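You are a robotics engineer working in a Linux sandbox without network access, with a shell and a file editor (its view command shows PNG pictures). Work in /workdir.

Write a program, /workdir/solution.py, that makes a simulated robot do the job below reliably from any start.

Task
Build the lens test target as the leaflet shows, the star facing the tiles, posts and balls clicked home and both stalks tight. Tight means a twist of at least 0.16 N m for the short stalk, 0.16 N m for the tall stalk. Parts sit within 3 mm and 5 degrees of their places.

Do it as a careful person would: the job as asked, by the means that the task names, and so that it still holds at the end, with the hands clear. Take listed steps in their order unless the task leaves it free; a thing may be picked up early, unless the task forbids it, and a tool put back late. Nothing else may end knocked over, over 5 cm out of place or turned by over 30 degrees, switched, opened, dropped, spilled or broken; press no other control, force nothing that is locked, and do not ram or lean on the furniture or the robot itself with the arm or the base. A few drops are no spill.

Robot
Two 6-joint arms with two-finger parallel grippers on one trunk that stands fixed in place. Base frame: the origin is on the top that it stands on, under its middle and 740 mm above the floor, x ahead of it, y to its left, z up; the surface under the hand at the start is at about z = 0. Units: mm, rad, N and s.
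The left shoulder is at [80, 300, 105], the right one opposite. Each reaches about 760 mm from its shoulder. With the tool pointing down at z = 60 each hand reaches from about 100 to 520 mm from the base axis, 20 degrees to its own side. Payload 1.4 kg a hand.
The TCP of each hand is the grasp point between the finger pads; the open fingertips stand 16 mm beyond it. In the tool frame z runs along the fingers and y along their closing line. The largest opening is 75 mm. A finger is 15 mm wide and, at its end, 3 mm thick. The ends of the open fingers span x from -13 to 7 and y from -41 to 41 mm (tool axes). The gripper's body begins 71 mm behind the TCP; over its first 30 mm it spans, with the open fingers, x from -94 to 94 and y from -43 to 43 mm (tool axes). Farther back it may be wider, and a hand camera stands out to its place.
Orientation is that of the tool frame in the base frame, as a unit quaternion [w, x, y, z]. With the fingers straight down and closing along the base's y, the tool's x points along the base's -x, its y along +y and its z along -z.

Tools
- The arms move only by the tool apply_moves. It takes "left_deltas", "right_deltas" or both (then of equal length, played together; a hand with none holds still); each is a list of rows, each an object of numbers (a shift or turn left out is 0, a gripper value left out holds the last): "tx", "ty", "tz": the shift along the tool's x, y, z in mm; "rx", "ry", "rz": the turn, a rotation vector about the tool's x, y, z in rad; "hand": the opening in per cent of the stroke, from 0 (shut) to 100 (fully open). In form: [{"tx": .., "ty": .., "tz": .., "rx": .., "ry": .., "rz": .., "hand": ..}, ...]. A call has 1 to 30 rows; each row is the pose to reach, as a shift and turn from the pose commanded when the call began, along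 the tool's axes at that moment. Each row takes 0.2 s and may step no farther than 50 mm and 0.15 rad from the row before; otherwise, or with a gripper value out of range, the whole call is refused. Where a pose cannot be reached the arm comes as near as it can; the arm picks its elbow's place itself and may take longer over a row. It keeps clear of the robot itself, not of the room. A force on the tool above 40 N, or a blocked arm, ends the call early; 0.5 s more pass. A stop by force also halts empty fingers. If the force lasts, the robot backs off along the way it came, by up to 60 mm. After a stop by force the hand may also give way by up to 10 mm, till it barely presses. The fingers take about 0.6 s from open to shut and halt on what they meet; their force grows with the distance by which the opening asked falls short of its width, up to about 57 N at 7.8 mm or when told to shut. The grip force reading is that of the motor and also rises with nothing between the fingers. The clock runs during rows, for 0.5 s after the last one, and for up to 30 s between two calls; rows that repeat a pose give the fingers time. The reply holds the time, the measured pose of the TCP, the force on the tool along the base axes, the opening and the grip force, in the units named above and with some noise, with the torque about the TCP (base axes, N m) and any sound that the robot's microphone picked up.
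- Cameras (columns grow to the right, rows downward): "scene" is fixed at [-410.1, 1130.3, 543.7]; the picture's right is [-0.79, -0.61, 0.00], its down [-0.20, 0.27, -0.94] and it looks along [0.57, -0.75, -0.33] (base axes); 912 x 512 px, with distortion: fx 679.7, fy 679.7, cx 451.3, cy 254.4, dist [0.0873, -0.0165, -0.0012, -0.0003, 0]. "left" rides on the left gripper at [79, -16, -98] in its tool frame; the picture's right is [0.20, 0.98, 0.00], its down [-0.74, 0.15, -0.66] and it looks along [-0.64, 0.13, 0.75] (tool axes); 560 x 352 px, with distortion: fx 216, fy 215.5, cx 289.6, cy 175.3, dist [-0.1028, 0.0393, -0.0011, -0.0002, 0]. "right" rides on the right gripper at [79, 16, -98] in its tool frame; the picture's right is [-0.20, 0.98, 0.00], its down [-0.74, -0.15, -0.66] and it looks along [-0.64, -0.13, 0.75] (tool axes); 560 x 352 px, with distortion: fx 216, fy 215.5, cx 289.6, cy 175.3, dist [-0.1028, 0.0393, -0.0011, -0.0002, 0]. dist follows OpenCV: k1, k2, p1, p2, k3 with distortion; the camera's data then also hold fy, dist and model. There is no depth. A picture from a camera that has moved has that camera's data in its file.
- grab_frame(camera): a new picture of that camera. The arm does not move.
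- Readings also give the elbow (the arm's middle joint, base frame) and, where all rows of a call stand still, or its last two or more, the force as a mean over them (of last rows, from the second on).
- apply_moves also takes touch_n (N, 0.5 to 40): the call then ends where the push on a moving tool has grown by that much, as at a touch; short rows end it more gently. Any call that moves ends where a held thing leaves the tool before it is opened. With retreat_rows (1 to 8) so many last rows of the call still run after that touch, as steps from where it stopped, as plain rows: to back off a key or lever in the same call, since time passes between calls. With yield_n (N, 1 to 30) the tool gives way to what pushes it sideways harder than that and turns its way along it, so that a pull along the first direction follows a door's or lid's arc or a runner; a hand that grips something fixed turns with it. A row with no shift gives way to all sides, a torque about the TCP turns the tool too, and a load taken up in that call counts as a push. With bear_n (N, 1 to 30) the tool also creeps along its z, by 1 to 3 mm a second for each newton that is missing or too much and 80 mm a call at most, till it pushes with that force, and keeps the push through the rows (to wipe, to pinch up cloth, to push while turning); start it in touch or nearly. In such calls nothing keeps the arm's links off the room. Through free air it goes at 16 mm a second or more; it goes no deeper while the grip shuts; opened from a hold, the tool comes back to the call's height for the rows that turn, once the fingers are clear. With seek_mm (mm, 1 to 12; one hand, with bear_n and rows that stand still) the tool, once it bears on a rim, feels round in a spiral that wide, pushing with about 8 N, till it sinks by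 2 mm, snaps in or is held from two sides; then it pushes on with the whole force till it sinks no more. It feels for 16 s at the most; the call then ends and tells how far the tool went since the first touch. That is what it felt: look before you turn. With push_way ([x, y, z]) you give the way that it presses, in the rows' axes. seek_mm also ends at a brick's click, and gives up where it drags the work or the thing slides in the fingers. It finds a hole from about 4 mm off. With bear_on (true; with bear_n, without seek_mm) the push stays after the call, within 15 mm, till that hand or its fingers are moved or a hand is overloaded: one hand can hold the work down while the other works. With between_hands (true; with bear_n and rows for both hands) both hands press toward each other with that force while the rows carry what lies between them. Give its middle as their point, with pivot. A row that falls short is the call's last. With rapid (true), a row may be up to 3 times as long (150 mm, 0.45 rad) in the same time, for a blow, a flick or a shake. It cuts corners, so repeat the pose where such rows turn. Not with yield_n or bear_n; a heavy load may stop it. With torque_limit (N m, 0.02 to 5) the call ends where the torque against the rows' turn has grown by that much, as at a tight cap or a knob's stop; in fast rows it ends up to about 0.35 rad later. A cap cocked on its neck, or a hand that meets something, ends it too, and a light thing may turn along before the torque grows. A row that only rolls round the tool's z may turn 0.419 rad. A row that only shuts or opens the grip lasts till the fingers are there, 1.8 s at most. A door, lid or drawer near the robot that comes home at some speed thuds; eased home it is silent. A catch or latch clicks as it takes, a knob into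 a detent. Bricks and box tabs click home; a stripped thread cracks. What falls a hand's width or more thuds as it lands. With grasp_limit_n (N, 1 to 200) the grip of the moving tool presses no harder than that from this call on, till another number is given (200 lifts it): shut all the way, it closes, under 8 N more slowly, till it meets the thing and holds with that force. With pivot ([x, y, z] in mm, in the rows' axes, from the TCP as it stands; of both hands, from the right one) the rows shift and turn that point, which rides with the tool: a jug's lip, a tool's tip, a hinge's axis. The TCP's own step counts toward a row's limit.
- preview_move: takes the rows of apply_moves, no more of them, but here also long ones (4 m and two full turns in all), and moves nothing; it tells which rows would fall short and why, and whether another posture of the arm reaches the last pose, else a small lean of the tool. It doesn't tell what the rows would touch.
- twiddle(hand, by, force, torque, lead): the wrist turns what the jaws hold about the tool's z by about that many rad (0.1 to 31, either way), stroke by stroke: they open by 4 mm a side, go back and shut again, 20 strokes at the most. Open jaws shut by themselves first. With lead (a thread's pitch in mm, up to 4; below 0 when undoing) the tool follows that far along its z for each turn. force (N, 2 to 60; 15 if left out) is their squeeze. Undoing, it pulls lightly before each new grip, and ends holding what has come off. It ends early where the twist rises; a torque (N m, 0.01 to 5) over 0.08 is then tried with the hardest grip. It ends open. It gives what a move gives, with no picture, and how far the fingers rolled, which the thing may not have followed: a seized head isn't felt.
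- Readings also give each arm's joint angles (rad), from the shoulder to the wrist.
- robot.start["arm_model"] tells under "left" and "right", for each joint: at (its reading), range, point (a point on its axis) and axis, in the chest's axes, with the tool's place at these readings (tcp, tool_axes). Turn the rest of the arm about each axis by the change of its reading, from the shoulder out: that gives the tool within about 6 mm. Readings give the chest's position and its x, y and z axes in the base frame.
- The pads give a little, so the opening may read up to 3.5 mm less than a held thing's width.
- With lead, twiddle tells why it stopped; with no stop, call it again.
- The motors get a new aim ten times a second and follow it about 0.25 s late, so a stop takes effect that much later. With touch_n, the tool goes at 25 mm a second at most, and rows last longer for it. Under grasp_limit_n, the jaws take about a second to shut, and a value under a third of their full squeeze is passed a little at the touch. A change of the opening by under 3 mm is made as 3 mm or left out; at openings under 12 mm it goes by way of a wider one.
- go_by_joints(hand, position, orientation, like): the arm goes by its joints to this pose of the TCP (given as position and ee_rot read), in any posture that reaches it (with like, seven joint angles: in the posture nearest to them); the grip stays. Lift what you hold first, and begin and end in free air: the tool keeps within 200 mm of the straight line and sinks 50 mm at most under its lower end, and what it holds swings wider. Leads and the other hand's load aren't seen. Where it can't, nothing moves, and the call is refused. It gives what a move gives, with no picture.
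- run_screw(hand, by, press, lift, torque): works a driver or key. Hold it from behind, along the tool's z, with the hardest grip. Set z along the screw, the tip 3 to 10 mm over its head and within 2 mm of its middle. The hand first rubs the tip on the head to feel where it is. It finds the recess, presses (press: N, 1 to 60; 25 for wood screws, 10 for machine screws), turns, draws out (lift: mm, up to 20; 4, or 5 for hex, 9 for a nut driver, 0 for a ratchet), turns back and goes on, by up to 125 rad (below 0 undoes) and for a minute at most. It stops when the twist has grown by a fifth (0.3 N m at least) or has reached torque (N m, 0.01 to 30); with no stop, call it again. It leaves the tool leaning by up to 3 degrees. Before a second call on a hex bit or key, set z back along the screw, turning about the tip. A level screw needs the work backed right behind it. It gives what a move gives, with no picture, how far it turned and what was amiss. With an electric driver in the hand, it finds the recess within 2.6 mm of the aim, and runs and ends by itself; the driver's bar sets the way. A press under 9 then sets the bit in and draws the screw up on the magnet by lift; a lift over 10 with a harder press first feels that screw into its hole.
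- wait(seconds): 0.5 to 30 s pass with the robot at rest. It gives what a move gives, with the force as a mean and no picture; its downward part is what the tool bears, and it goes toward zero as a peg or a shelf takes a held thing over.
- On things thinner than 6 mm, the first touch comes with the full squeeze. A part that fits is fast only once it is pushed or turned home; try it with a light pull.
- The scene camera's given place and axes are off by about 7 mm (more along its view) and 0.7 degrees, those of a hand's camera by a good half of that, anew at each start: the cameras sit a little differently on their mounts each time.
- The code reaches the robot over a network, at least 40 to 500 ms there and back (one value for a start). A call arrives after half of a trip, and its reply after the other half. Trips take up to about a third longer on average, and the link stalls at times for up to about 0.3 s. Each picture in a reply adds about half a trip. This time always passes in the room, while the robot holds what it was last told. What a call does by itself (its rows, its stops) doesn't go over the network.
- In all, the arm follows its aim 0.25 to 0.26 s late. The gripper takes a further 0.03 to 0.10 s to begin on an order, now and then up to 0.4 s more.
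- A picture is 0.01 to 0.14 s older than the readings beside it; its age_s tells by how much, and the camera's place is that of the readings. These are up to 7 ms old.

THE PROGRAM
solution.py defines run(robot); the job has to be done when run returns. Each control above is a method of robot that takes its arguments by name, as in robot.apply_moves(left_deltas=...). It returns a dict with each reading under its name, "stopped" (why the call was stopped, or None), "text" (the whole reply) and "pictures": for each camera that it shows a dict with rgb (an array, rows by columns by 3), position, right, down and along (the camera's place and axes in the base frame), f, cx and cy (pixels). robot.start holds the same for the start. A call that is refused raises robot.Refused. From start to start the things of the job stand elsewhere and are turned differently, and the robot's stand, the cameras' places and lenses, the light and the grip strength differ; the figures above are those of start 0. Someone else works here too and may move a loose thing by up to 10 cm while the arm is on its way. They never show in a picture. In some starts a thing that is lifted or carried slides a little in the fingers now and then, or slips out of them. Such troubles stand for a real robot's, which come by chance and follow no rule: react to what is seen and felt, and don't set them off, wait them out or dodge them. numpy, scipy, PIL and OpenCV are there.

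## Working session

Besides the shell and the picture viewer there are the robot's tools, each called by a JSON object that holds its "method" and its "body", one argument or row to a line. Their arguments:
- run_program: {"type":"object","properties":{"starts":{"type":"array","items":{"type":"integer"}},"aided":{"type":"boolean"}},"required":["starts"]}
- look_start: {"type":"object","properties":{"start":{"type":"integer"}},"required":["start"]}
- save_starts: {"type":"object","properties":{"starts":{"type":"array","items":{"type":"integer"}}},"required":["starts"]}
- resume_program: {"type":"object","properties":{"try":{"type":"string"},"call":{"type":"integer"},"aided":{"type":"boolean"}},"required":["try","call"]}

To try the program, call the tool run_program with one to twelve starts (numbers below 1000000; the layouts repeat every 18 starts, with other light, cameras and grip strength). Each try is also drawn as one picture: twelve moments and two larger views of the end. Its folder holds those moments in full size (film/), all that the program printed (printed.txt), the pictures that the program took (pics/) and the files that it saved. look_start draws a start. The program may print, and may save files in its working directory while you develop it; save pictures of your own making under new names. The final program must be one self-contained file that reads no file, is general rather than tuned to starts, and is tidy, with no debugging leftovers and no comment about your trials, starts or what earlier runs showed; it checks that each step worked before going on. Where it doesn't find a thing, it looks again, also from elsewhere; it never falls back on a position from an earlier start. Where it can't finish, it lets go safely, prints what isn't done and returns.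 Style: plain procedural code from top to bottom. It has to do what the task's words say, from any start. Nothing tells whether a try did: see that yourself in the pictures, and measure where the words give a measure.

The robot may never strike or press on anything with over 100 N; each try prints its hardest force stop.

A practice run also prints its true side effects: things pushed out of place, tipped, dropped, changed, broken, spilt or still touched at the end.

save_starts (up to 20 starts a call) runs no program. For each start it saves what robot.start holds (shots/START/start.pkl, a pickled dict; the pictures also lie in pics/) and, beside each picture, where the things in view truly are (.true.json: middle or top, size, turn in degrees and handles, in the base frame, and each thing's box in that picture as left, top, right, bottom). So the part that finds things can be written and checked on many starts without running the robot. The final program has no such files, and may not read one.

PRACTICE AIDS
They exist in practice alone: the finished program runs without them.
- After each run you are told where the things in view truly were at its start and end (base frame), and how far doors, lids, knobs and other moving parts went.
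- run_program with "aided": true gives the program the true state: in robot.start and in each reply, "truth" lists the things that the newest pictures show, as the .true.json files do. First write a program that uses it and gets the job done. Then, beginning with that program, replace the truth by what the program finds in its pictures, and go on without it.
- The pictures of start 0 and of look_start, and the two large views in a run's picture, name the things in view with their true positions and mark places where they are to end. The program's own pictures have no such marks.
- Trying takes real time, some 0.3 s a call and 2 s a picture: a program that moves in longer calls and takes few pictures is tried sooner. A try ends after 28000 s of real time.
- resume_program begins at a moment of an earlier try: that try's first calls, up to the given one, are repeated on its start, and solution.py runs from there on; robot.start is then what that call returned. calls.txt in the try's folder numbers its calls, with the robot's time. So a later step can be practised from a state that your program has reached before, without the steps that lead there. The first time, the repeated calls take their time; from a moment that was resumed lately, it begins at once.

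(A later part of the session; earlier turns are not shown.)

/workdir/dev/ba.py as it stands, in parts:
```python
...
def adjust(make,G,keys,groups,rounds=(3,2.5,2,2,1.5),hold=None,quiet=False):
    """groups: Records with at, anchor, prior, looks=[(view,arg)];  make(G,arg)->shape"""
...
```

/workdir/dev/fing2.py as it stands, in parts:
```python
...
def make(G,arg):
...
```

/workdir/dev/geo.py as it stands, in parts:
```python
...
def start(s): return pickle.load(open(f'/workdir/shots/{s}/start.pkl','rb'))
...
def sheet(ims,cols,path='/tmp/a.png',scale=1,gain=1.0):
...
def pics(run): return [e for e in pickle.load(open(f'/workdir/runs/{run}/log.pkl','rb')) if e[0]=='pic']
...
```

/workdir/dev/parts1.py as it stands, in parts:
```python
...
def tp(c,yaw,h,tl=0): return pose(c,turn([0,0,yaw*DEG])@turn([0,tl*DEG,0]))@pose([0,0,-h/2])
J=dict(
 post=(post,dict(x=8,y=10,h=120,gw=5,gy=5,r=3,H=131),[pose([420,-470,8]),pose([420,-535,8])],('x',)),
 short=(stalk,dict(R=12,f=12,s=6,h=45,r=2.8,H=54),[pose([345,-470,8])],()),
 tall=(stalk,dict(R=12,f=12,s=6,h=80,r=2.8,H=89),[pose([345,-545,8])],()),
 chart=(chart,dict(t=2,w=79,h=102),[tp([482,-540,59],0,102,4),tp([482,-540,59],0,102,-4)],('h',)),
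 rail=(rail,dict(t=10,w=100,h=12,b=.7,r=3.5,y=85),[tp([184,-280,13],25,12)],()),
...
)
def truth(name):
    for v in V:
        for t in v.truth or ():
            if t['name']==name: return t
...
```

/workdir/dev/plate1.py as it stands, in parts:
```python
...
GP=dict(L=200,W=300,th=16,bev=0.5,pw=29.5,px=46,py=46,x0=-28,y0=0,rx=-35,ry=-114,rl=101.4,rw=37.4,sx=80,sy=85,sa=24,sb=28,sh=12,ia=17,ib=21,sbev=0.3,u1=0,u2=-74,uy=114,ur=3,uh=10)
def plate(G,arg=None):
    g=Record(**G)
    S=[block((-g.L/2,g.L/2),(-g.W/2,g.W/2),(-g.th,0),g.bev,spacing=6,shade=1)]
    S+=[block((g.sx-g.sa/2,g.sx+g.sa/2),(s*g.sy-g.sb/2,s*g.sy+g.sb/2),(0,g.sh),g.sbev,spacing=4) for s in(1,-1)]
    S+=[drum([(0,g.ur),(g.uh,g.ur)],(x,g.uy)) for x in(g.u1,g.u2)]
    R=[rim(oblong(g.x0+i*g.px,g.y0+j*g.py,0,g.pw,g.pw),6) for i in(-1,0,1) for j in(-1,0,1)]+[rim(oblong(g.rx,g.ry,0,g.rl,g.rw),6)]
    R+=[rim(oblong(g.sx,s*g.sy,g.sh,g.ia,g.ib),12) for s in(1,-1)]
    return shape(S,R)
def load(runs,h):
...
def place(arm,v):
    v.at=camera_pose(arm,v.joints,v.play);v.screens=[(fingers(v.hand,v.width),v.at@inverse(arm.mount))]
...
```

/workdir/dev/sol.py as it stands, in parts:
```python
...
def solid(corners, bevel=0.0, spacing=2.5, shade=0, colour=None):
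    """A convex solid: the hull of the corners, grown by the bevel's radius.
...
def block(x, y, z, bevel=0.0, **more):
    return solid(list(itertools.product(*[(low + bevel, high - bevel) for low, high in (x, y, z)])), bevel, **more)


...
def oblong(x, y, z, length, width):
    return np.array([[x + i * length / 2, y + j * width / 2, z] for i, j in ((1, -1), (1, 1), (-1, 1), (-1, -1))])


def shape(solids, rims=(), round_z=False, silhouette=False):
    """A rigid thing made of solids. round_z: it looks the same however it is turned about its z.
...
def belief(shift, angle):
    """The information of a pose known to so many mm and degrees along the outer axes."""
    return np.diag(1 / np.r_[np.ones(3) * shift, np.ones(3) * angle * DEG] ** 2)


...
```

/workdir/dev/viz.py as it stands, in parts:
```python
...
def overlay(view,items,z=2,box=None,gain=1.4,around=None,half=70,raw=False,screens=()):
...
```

View /tmp/a.png

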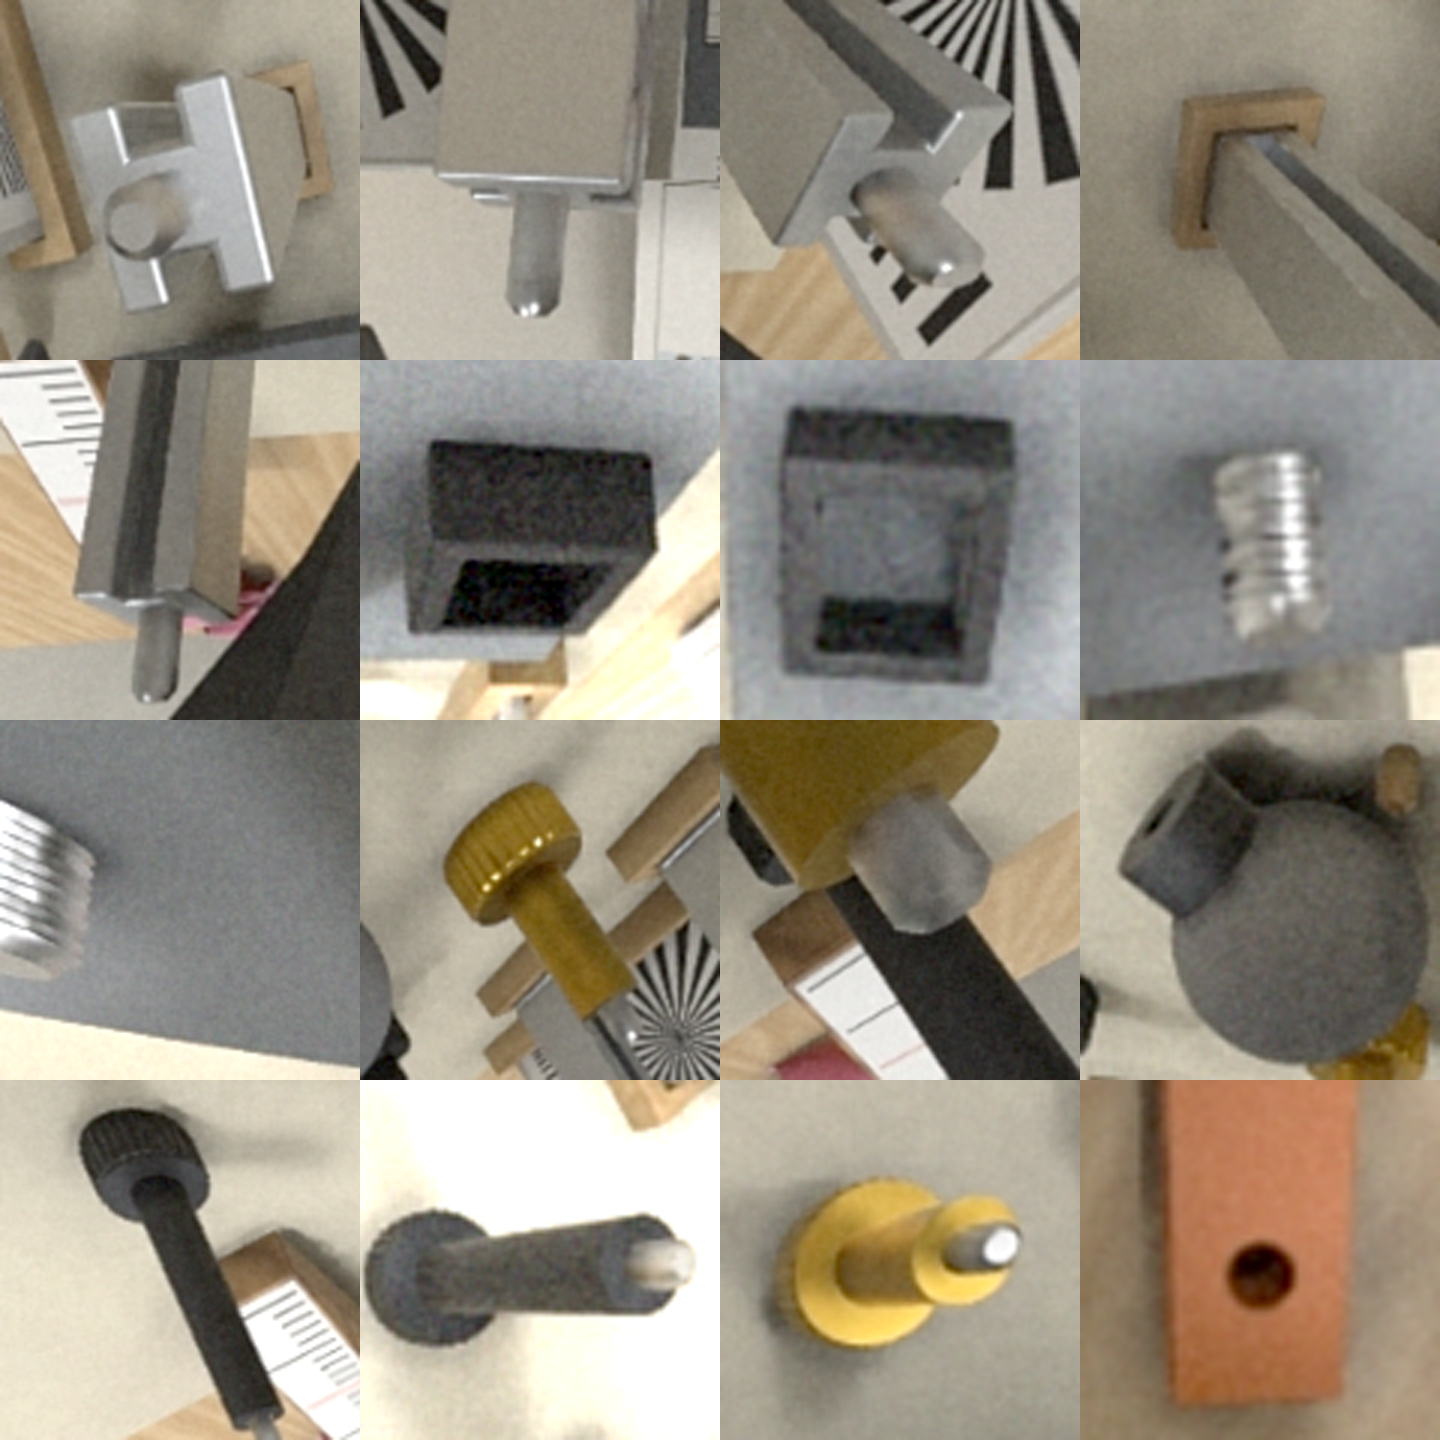

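```bash
cd /workdir/dev; python3 -c "
from geo import *
seen={}
for p in pics('005_start2')+pics('004_start2'):
    for t in p[5] or (): seen[t['name'],tuple(t['centre'])]=t
for k,t in seen.items():
    if 'tile' not in k[0]: print(t)
print([len(p[5] or ()) for p in pics('005_start2')])
print([t['name'] for t in pics('005_start2')[34][5]])
"; cat ../survey.py; ls ../runs/005_start2 ../shots/2 ../shots/2/pics
```

```text
{'name': 'target base', 'centre': [380.0, -270.0, 24.0], 'size': [300.0, 200.0, 32.0], 'yaw': -90.0, 'tilt': 0, 'foot_top_z': [8.0, 40.0]}
{'name': 'star chart', 'centre': [482.0, -540.0, 59.0], 'size': [158.0, 4.0, 102.0], 'yaw': -90.0, 'tilt': 4, 'foot_top_z': [8.0, 110.0]}
{'name': 'orange rail', 'centre': [184.0, -280.0, 13.0], 'size': [200.0, 20.0, 12.0], 'yaw': 115.0, 'tilt': 7, 'foot_top_z': [0.0, 25.0]}
{'name': 'focus ramp', 'centre': [339.0, -650.0, 42.0], 'size': [36.0, 100.0, 68.0], 'yaw': -178.0, 'tilt': 0, 'foot_top_z': [8.0, 76.0]}
{'name': 'grooved post', 'centre': [420.0, -470.0, 74.0], 'size': [20.0, 16.0, 131.0], 'yaw': -90.0, 'tilt': 0, 'foot_top_z': [8.0, 139.0]}
{'name': 'grooved post', 'centre': [420.0, -535.0, 74.0], 'size': [20.0, 16.0, 131.0], 'yaw': -90.0, 'tilt': 0, 'foot_top_z': [8.0, 139.0]}
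{'name': 'short stalk', 'centre': [345.0, -470.0, 35.0], 'size': [25.0, 25.0, 54.0], 'yaw': -90.0, 'tilt': 0, 'foot_top_z': [8.0, 62.0]}
[16, 16, 16, 16, 16, 16, 16, 16, 16, 16, 16, 16, 16, 16, 16, 16, 16, 16, 16, 16, 16, 16, 16, 16, 16, 16, 16, 16, 16, 16, 16, 16, 16, 16, 16, 16, 16, 16]
['target base', 'white tile', 'grey tile', 'black tile', 'teal tile', 'purple tile', 'yellow tile', 'red tile', 'green tile', 'blue tile', 'star chart', 'orange rail', 'focus ramp', 'grooved post', 'grooved post', 'short stalk']
import json,pickle,numpy as np
for s in range(18):
    T={}
    for c in ['scene','left','right']:
        for t in json.load(open(f'shots/{s}/pics/000_{c}.true.json'))['things']:
            T[(t['name'],tuple(t['centre']))]=t
    d=pickle.load(open(f'shots/{s}/start.pkl','rb'))
    print('==',s,d['pictures']['scene']['position'],d['left_position'],d['right_position'])
    for k,t in T.items():
        ex={a:b for a,b in t.items() if a not in('name','centre','size','yaw','tilt','foot_top_z','box')}
        print('  ',t['name'],[int(x) for x in t['centre']],[int(x) for x in t['size']] if 'tile' not in t['name'] else '',t['yaw'],t['tilt'],t['foot_top_z'],ex or '')
../runs/005_start2:
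calls.txt
film
film.png
log.pkl
pics
printed.txt
solution.py

../shots/2:
pics
start.pkl

../shots/2/pics:
000_left.json
000_left.png
000_left.true.json
000_right.json
000_right.png
000_right.true.json
000_scene.json
000_scene.png
000_scene.true.json
```

```bash
cd /workdir/dev; python3 - <<'EOF'
p='parts1.py';s=open(p).read()
a=s.index("def truth(name)");b=s.index("ims=[]")
s=s[:a]+'''def hit(i,px,z):
    v=[v for v in V if v.tag[:2]==('005_start2',i)][0];d=v.at[:3,:3]@np.r_[(np.array(px)-v.lens[2:])/v.lens[:2],1];return v.at[:3,3]+d*(z-v.at[2,3])/d[2]
for n,c in(('grey',hit(33,(281,101),26)),('mirr',hit(37,(296,102),18))):
    J[n]=(ball,dict(c=27,R=18,n=8),[tp(c,y,54,77) for y in range(0,360,30)],())
'''+s[b:]
open(p,'w').write(s)
EOF
time python3 parts1.py post short tall chart rail tile ramp holder cholder grey mirr
```

```text
post [(array([ 420.2, -470. ,    6. ]), array([-0.,  0.,  1.]), np.float64(1.0)), (array([ 420.3, -535.5,    6.1]), array([-0.,  0.,  1.]), np.float64(-0.3))]
med 0.256 y=9.75(0.03) h=119.98(0.17) gw=5.28(0.03) gy=4.65(0.09) r=3.01(0.02) H=131.82(0.17)
   [0.57 0.73 0.68 0.63 0.81 0.48 0.57 0.71 0.79 0.56 0.58 0.47 0.46 0.77 0.58 0.53 0.69 0.59]
short [(array([ 345.2, -469.9,    8.1]), array([-0.01, -0.  ,  1.  ]), np.float64(2.5))]
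med 0.213 R=12.84(0.06) f=14.12(0.20) s=6.47(0.03) h=45.01(0.20) r=3.00(0.03) H=53.76(0.20)
   [0.71 0.86 0.73 0.78 0.51 0.76]
tall [(array([ 344.9, -545. ,    9.1]), array([-0., -0.,  1.]), np.float64(-0.8))]
med 0.155 R=13.03(0.05) f=13.10(0.16) s=6.40(0.02) h=79.27(0.17) r=2.99(0.04) H=88.09(0.19)
   [0.8  0.66 0.78 0.78 0.83 0.78]
chart [(array([ 485.7, -540.3,    8.2]), array([-0.07,  0.  ,  1.  ]), np.float64(-0.1))]
med 0.199 t=2.00(0.03) w=79.04(0.28)
   [0.81 0.6  0.91 0.38 0.78 0.44 0.55]
rail [(array([ 184.9, -280.5,    6.9]), array([-0.12,  0.  ,  0.99]), np.float64(25.8))]
med 0.08 t=9.96(0.07) w=100.08(0.30) h=11.93(0.14) b=0.46(0.24) r=3.69(0.06) y=85.13(0.29)
   [0.87 0.72 0.91 0.94 0.92 0.91]
tile [(array([331.2, -83.9,   8.5]), array([-0.01, -0.  ,  1.  ]), np.float64(-70.4)), (array([356.3, -12.3,   8.6]), array([-0.01,  0.  ,  1.  ]), np.float64(106.2)), (array([224. , -79.1,   8.8]), array([-0.01, -0.  ,  1.  ]), np.float64(162.5)), (array([ 230.8, -133.5,    8.7]), array([-0.  , -0.01,  1.  ]), np.float64(153.8)), (array([405.6,  -1.8,   8.8]), array([-0.  ,  0.01,  1.  ]), np.float64(143.7))]
med 0.131 w=13.87(0.04) h=17.57(0.10) b=0.80(0.18)
   [0.83 0.4  0.63 0.8  0.74 0.72 0.96 0.84 0.91 0.93 0.95 0.87 0.96 0.61 0.79 0.77 0.85 0.84 0.94]
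ramp [(array([ 338.8, -649.5,    8.8]), array([0.03, 0.  , 1.  ]), np.float64(-88.6))]
med 0.194 w=17.73(0.06) l=49.00(0.18) h=67.26(0.21) h0=12.44(0.26)
   [0.59 0.52 0.75 0.42 0.61]
holder [(array([ 418.7, -468.7,    6.6]), array([ 0.14, -0.08,  0.99]), np.float64(0.3)), (array([ 419.6, -534.5,    7.9]), array([ 0.06, -0.03,  1.  ]), np.float64(-0.6))]
med 0.296 x=13.88(0.06) y=15.21(0.10) h=10.98(0.12)
   [0.45 0.87 0.47 0.39 0.56 0.54 0.51 0.68 0.39]
cholder [(array([ 483.1, -540.6,    7.7]), array([ 0.05, -0.  ,  1.  ]), np.float64(0.3))]
med 0.27 x=7.39(0.05) y=87.61(0.40) h=13.68(0.11)
   [0.62 0.79 0.39 0.42 0.44]
grey [(array([ 266.9, -501.1,   19.8]), array([0.65, 0.72, 0.23]), np.float64(63.5))]
med 0.075 c=26.42(0.09) R=18.90(0.04) n=9.08(0.05)
   [0.75 0.76 0.65 0.87 0.96 0.73]
mirr [(array([  30.5, -494.9,   12.7]), array([0.84, 0.52, 0.17]), np.float64(29.3))]
med 0.419 c=26.29(0.26) R=18.32(0.06) n=7.89(0.17)
   [0.37 0.58 0.58 0.45]
real	0m14.712s
user	0m13.488s
sys	0m0.328s
```

View /tmp/a.png

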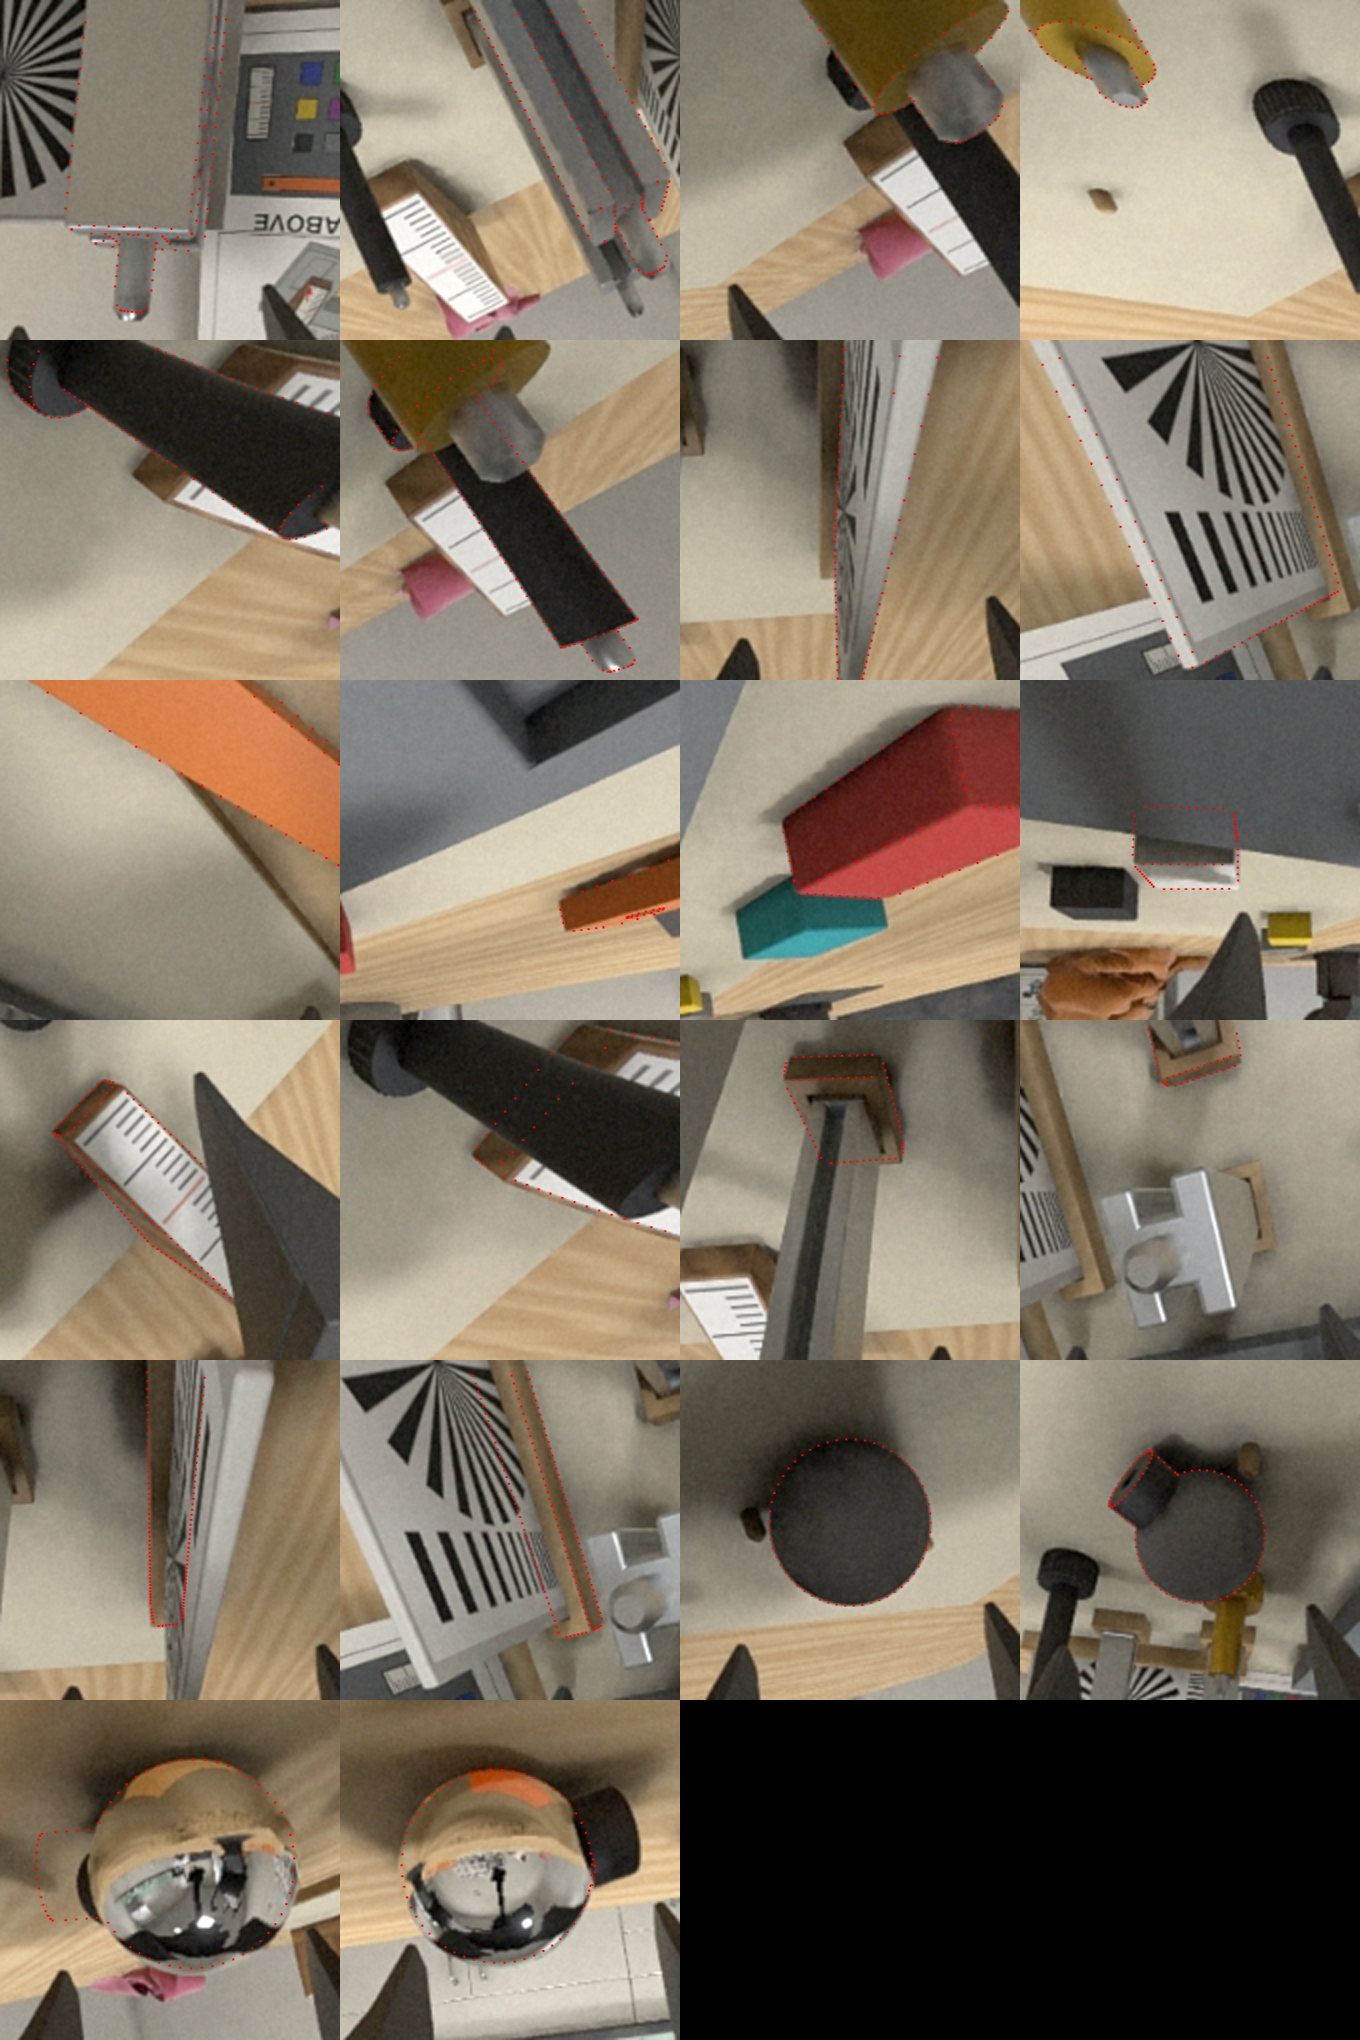

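```bash
cd /workdir/dev; cat > fix1.py <<'EOF'
from plate1 import *
G,out=pickle.load(open('/tmp/plate3.pkl','rb'))
def mat(G,a=None):
    g=Record(**G);return shape([block((g.x0,g.x1),(g.y0,g.y1),(-28,g.z),spacing=8)])
def leaf(G,a=None):
    g=Record(**G);return shape([solid([(x+g.k*(z+28),y,z) for x in(g.x0,g.x0+3) for y in(g.y0,g.y1) for z in(g.z0,g.z1)],spacing=8)])
def floor(G,a=None):
    g=Record(**G);F=plate(GP);R=[]
    for i in(-1,0,1):
        for j in(-1,0,1):
            r=rim(oblong(-28+46*i,46*j,-g.d,29.4,29.4),6);R.append(r)
    F=shape([block((-1,1),(-1,1),(-200,-199))],R);F.depth[:]=np.where(F.depth>0,6,0);return F
ims=[]
for h in out:
    arm,V,B=out[h]
    for v in V: place(arm,v);v.screens.append((plate(G),B))
    for make,G0,keys in((mat,dict(x0=-180,x1=140,y0=-420,y1=420,z=-20),['x0','x1','y0','y1']),(leaf,dict(x0=145,k=.27,y0=-210,y1=210,z0=-15,z1=262),['x0','k','y0','y1','z1'])):
        g=[Record(at=B,anchor=B,prior=belief(.01,.01),looks=[(v,None) for v in V[:40]])]
        G1=adjust(make,G0,keys,g,(14,10,8,5,3,2),hold=dict(k=.1,x0=30,x1=30,y0=30,y1=30,z1=30));print(g[0].sup.mean())
        ims.append(overlay(V[3 if h=='right' else 9],[(make(G1),B)],z=1.2))
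arm,V,B=out['right'];v=[v for v in V if v.tag[:2]==('005_start2',27)][0];v.screens=[];B=v.at@[s for s in arm.sightings if s.view is v][0].seen
from geo import zoom
for d in(5,6):
    F=shape([block((-1,1),(-1,1),(-200,-199))],[rim(oblong(-28+46*i,46*j,-d,29.4,29.4),6) for i in(-1,0,1) for j in(-1,0,1)])
    ims.append(overlay(v,[(F,B)],z=4,box=(200,10,368,115),gain=2.5))
sheet(ims,2)
EOF
python3 fix1.py
```

```text
med 0.309 x0=-184.50(0.02) x1=134.50(0.03) y0=-419.72(0.09) y1=419.87(0.12)
0.6972053576617425
med 0.837 x0=144.22(0.05) k=0.27(0.10) y0=-204.58(0.11) y1=203.75(0.10) z1=255.18(0.07)
0.2964551991362244
med 0.254 x0=-184.54(0.02) x1=134.63(0.03) y0=-419.64(0.15) y1=420.46(0.18)
0.7455158145846821
med 0.678 x0=143.63(0.05) k=0.27(0.10) y0=-199.69(0.13) y1=201.75(0.16) z1=254.39(0.07)
0.31887051778588127
```

View /tmp/a.png

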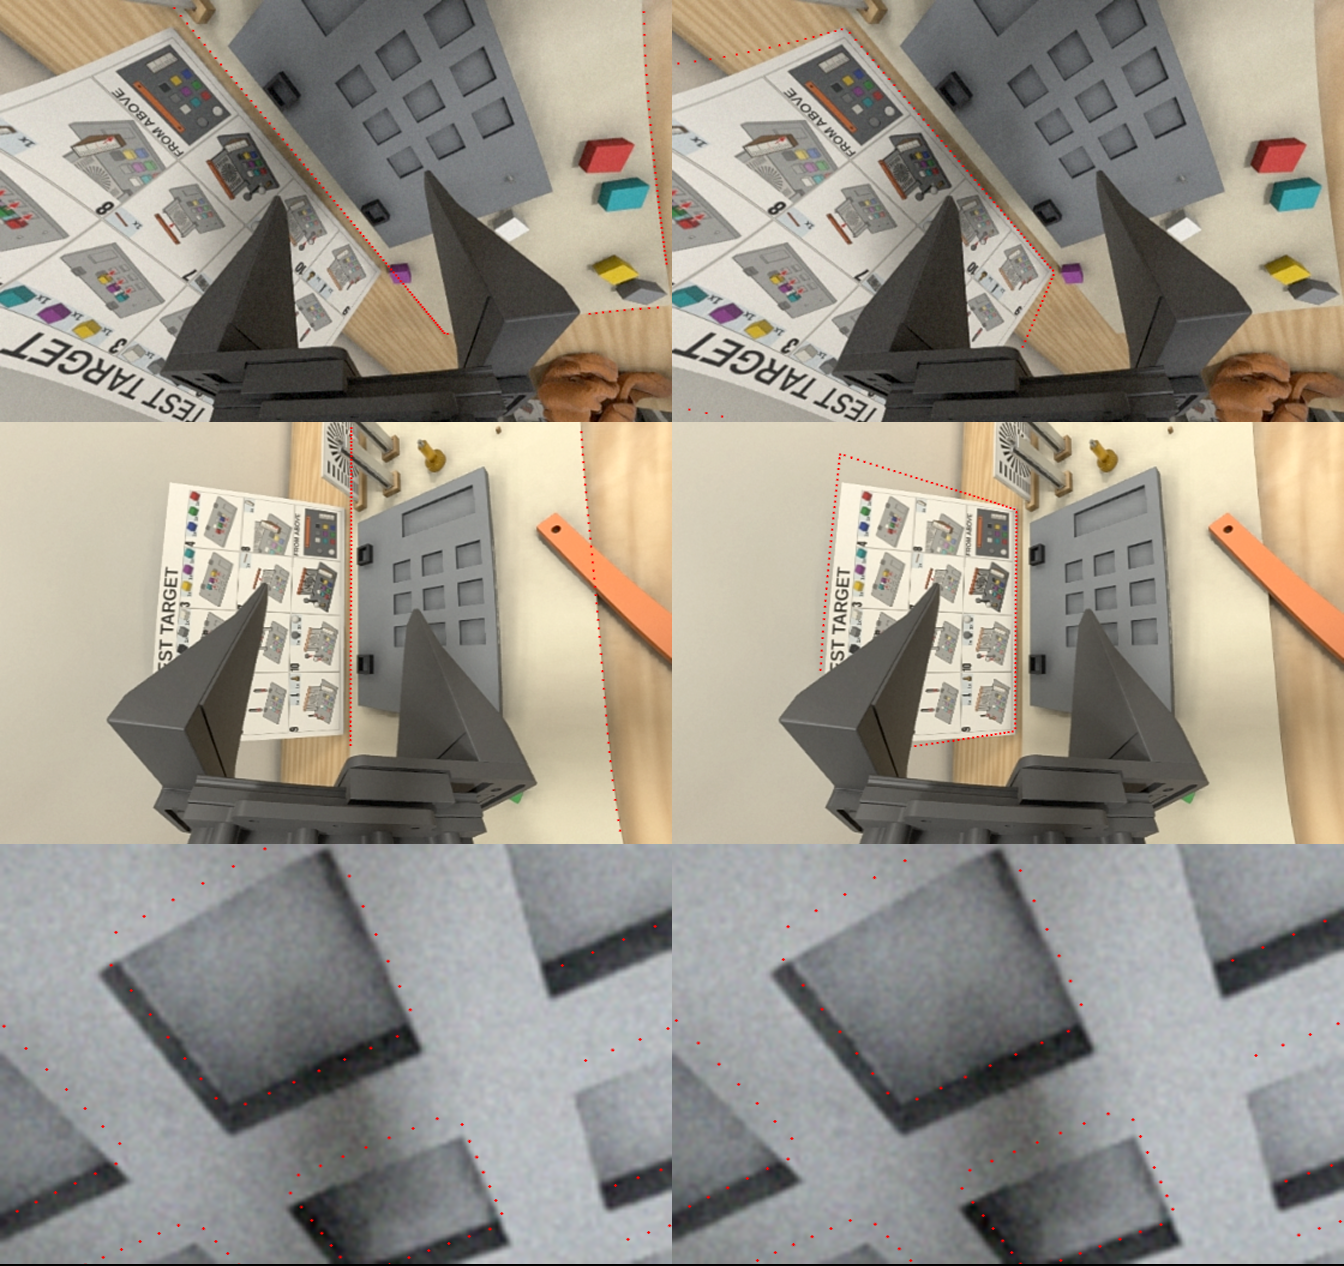

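```bash
cd /workdir/dev; python3 -c "
from geo import *
sheet([start(s)['pictures']['left' if s%2 else 'right']['rgb'] for s in range(18)]+[cv2.resize(start(s)['pictures']['scene']['rgb'],(560,314),interpolation=cv2.INTER_AREA) for s in (3,5,8,12,14,16)],4,scale=0.7)
"
```

```text
(no output)
```

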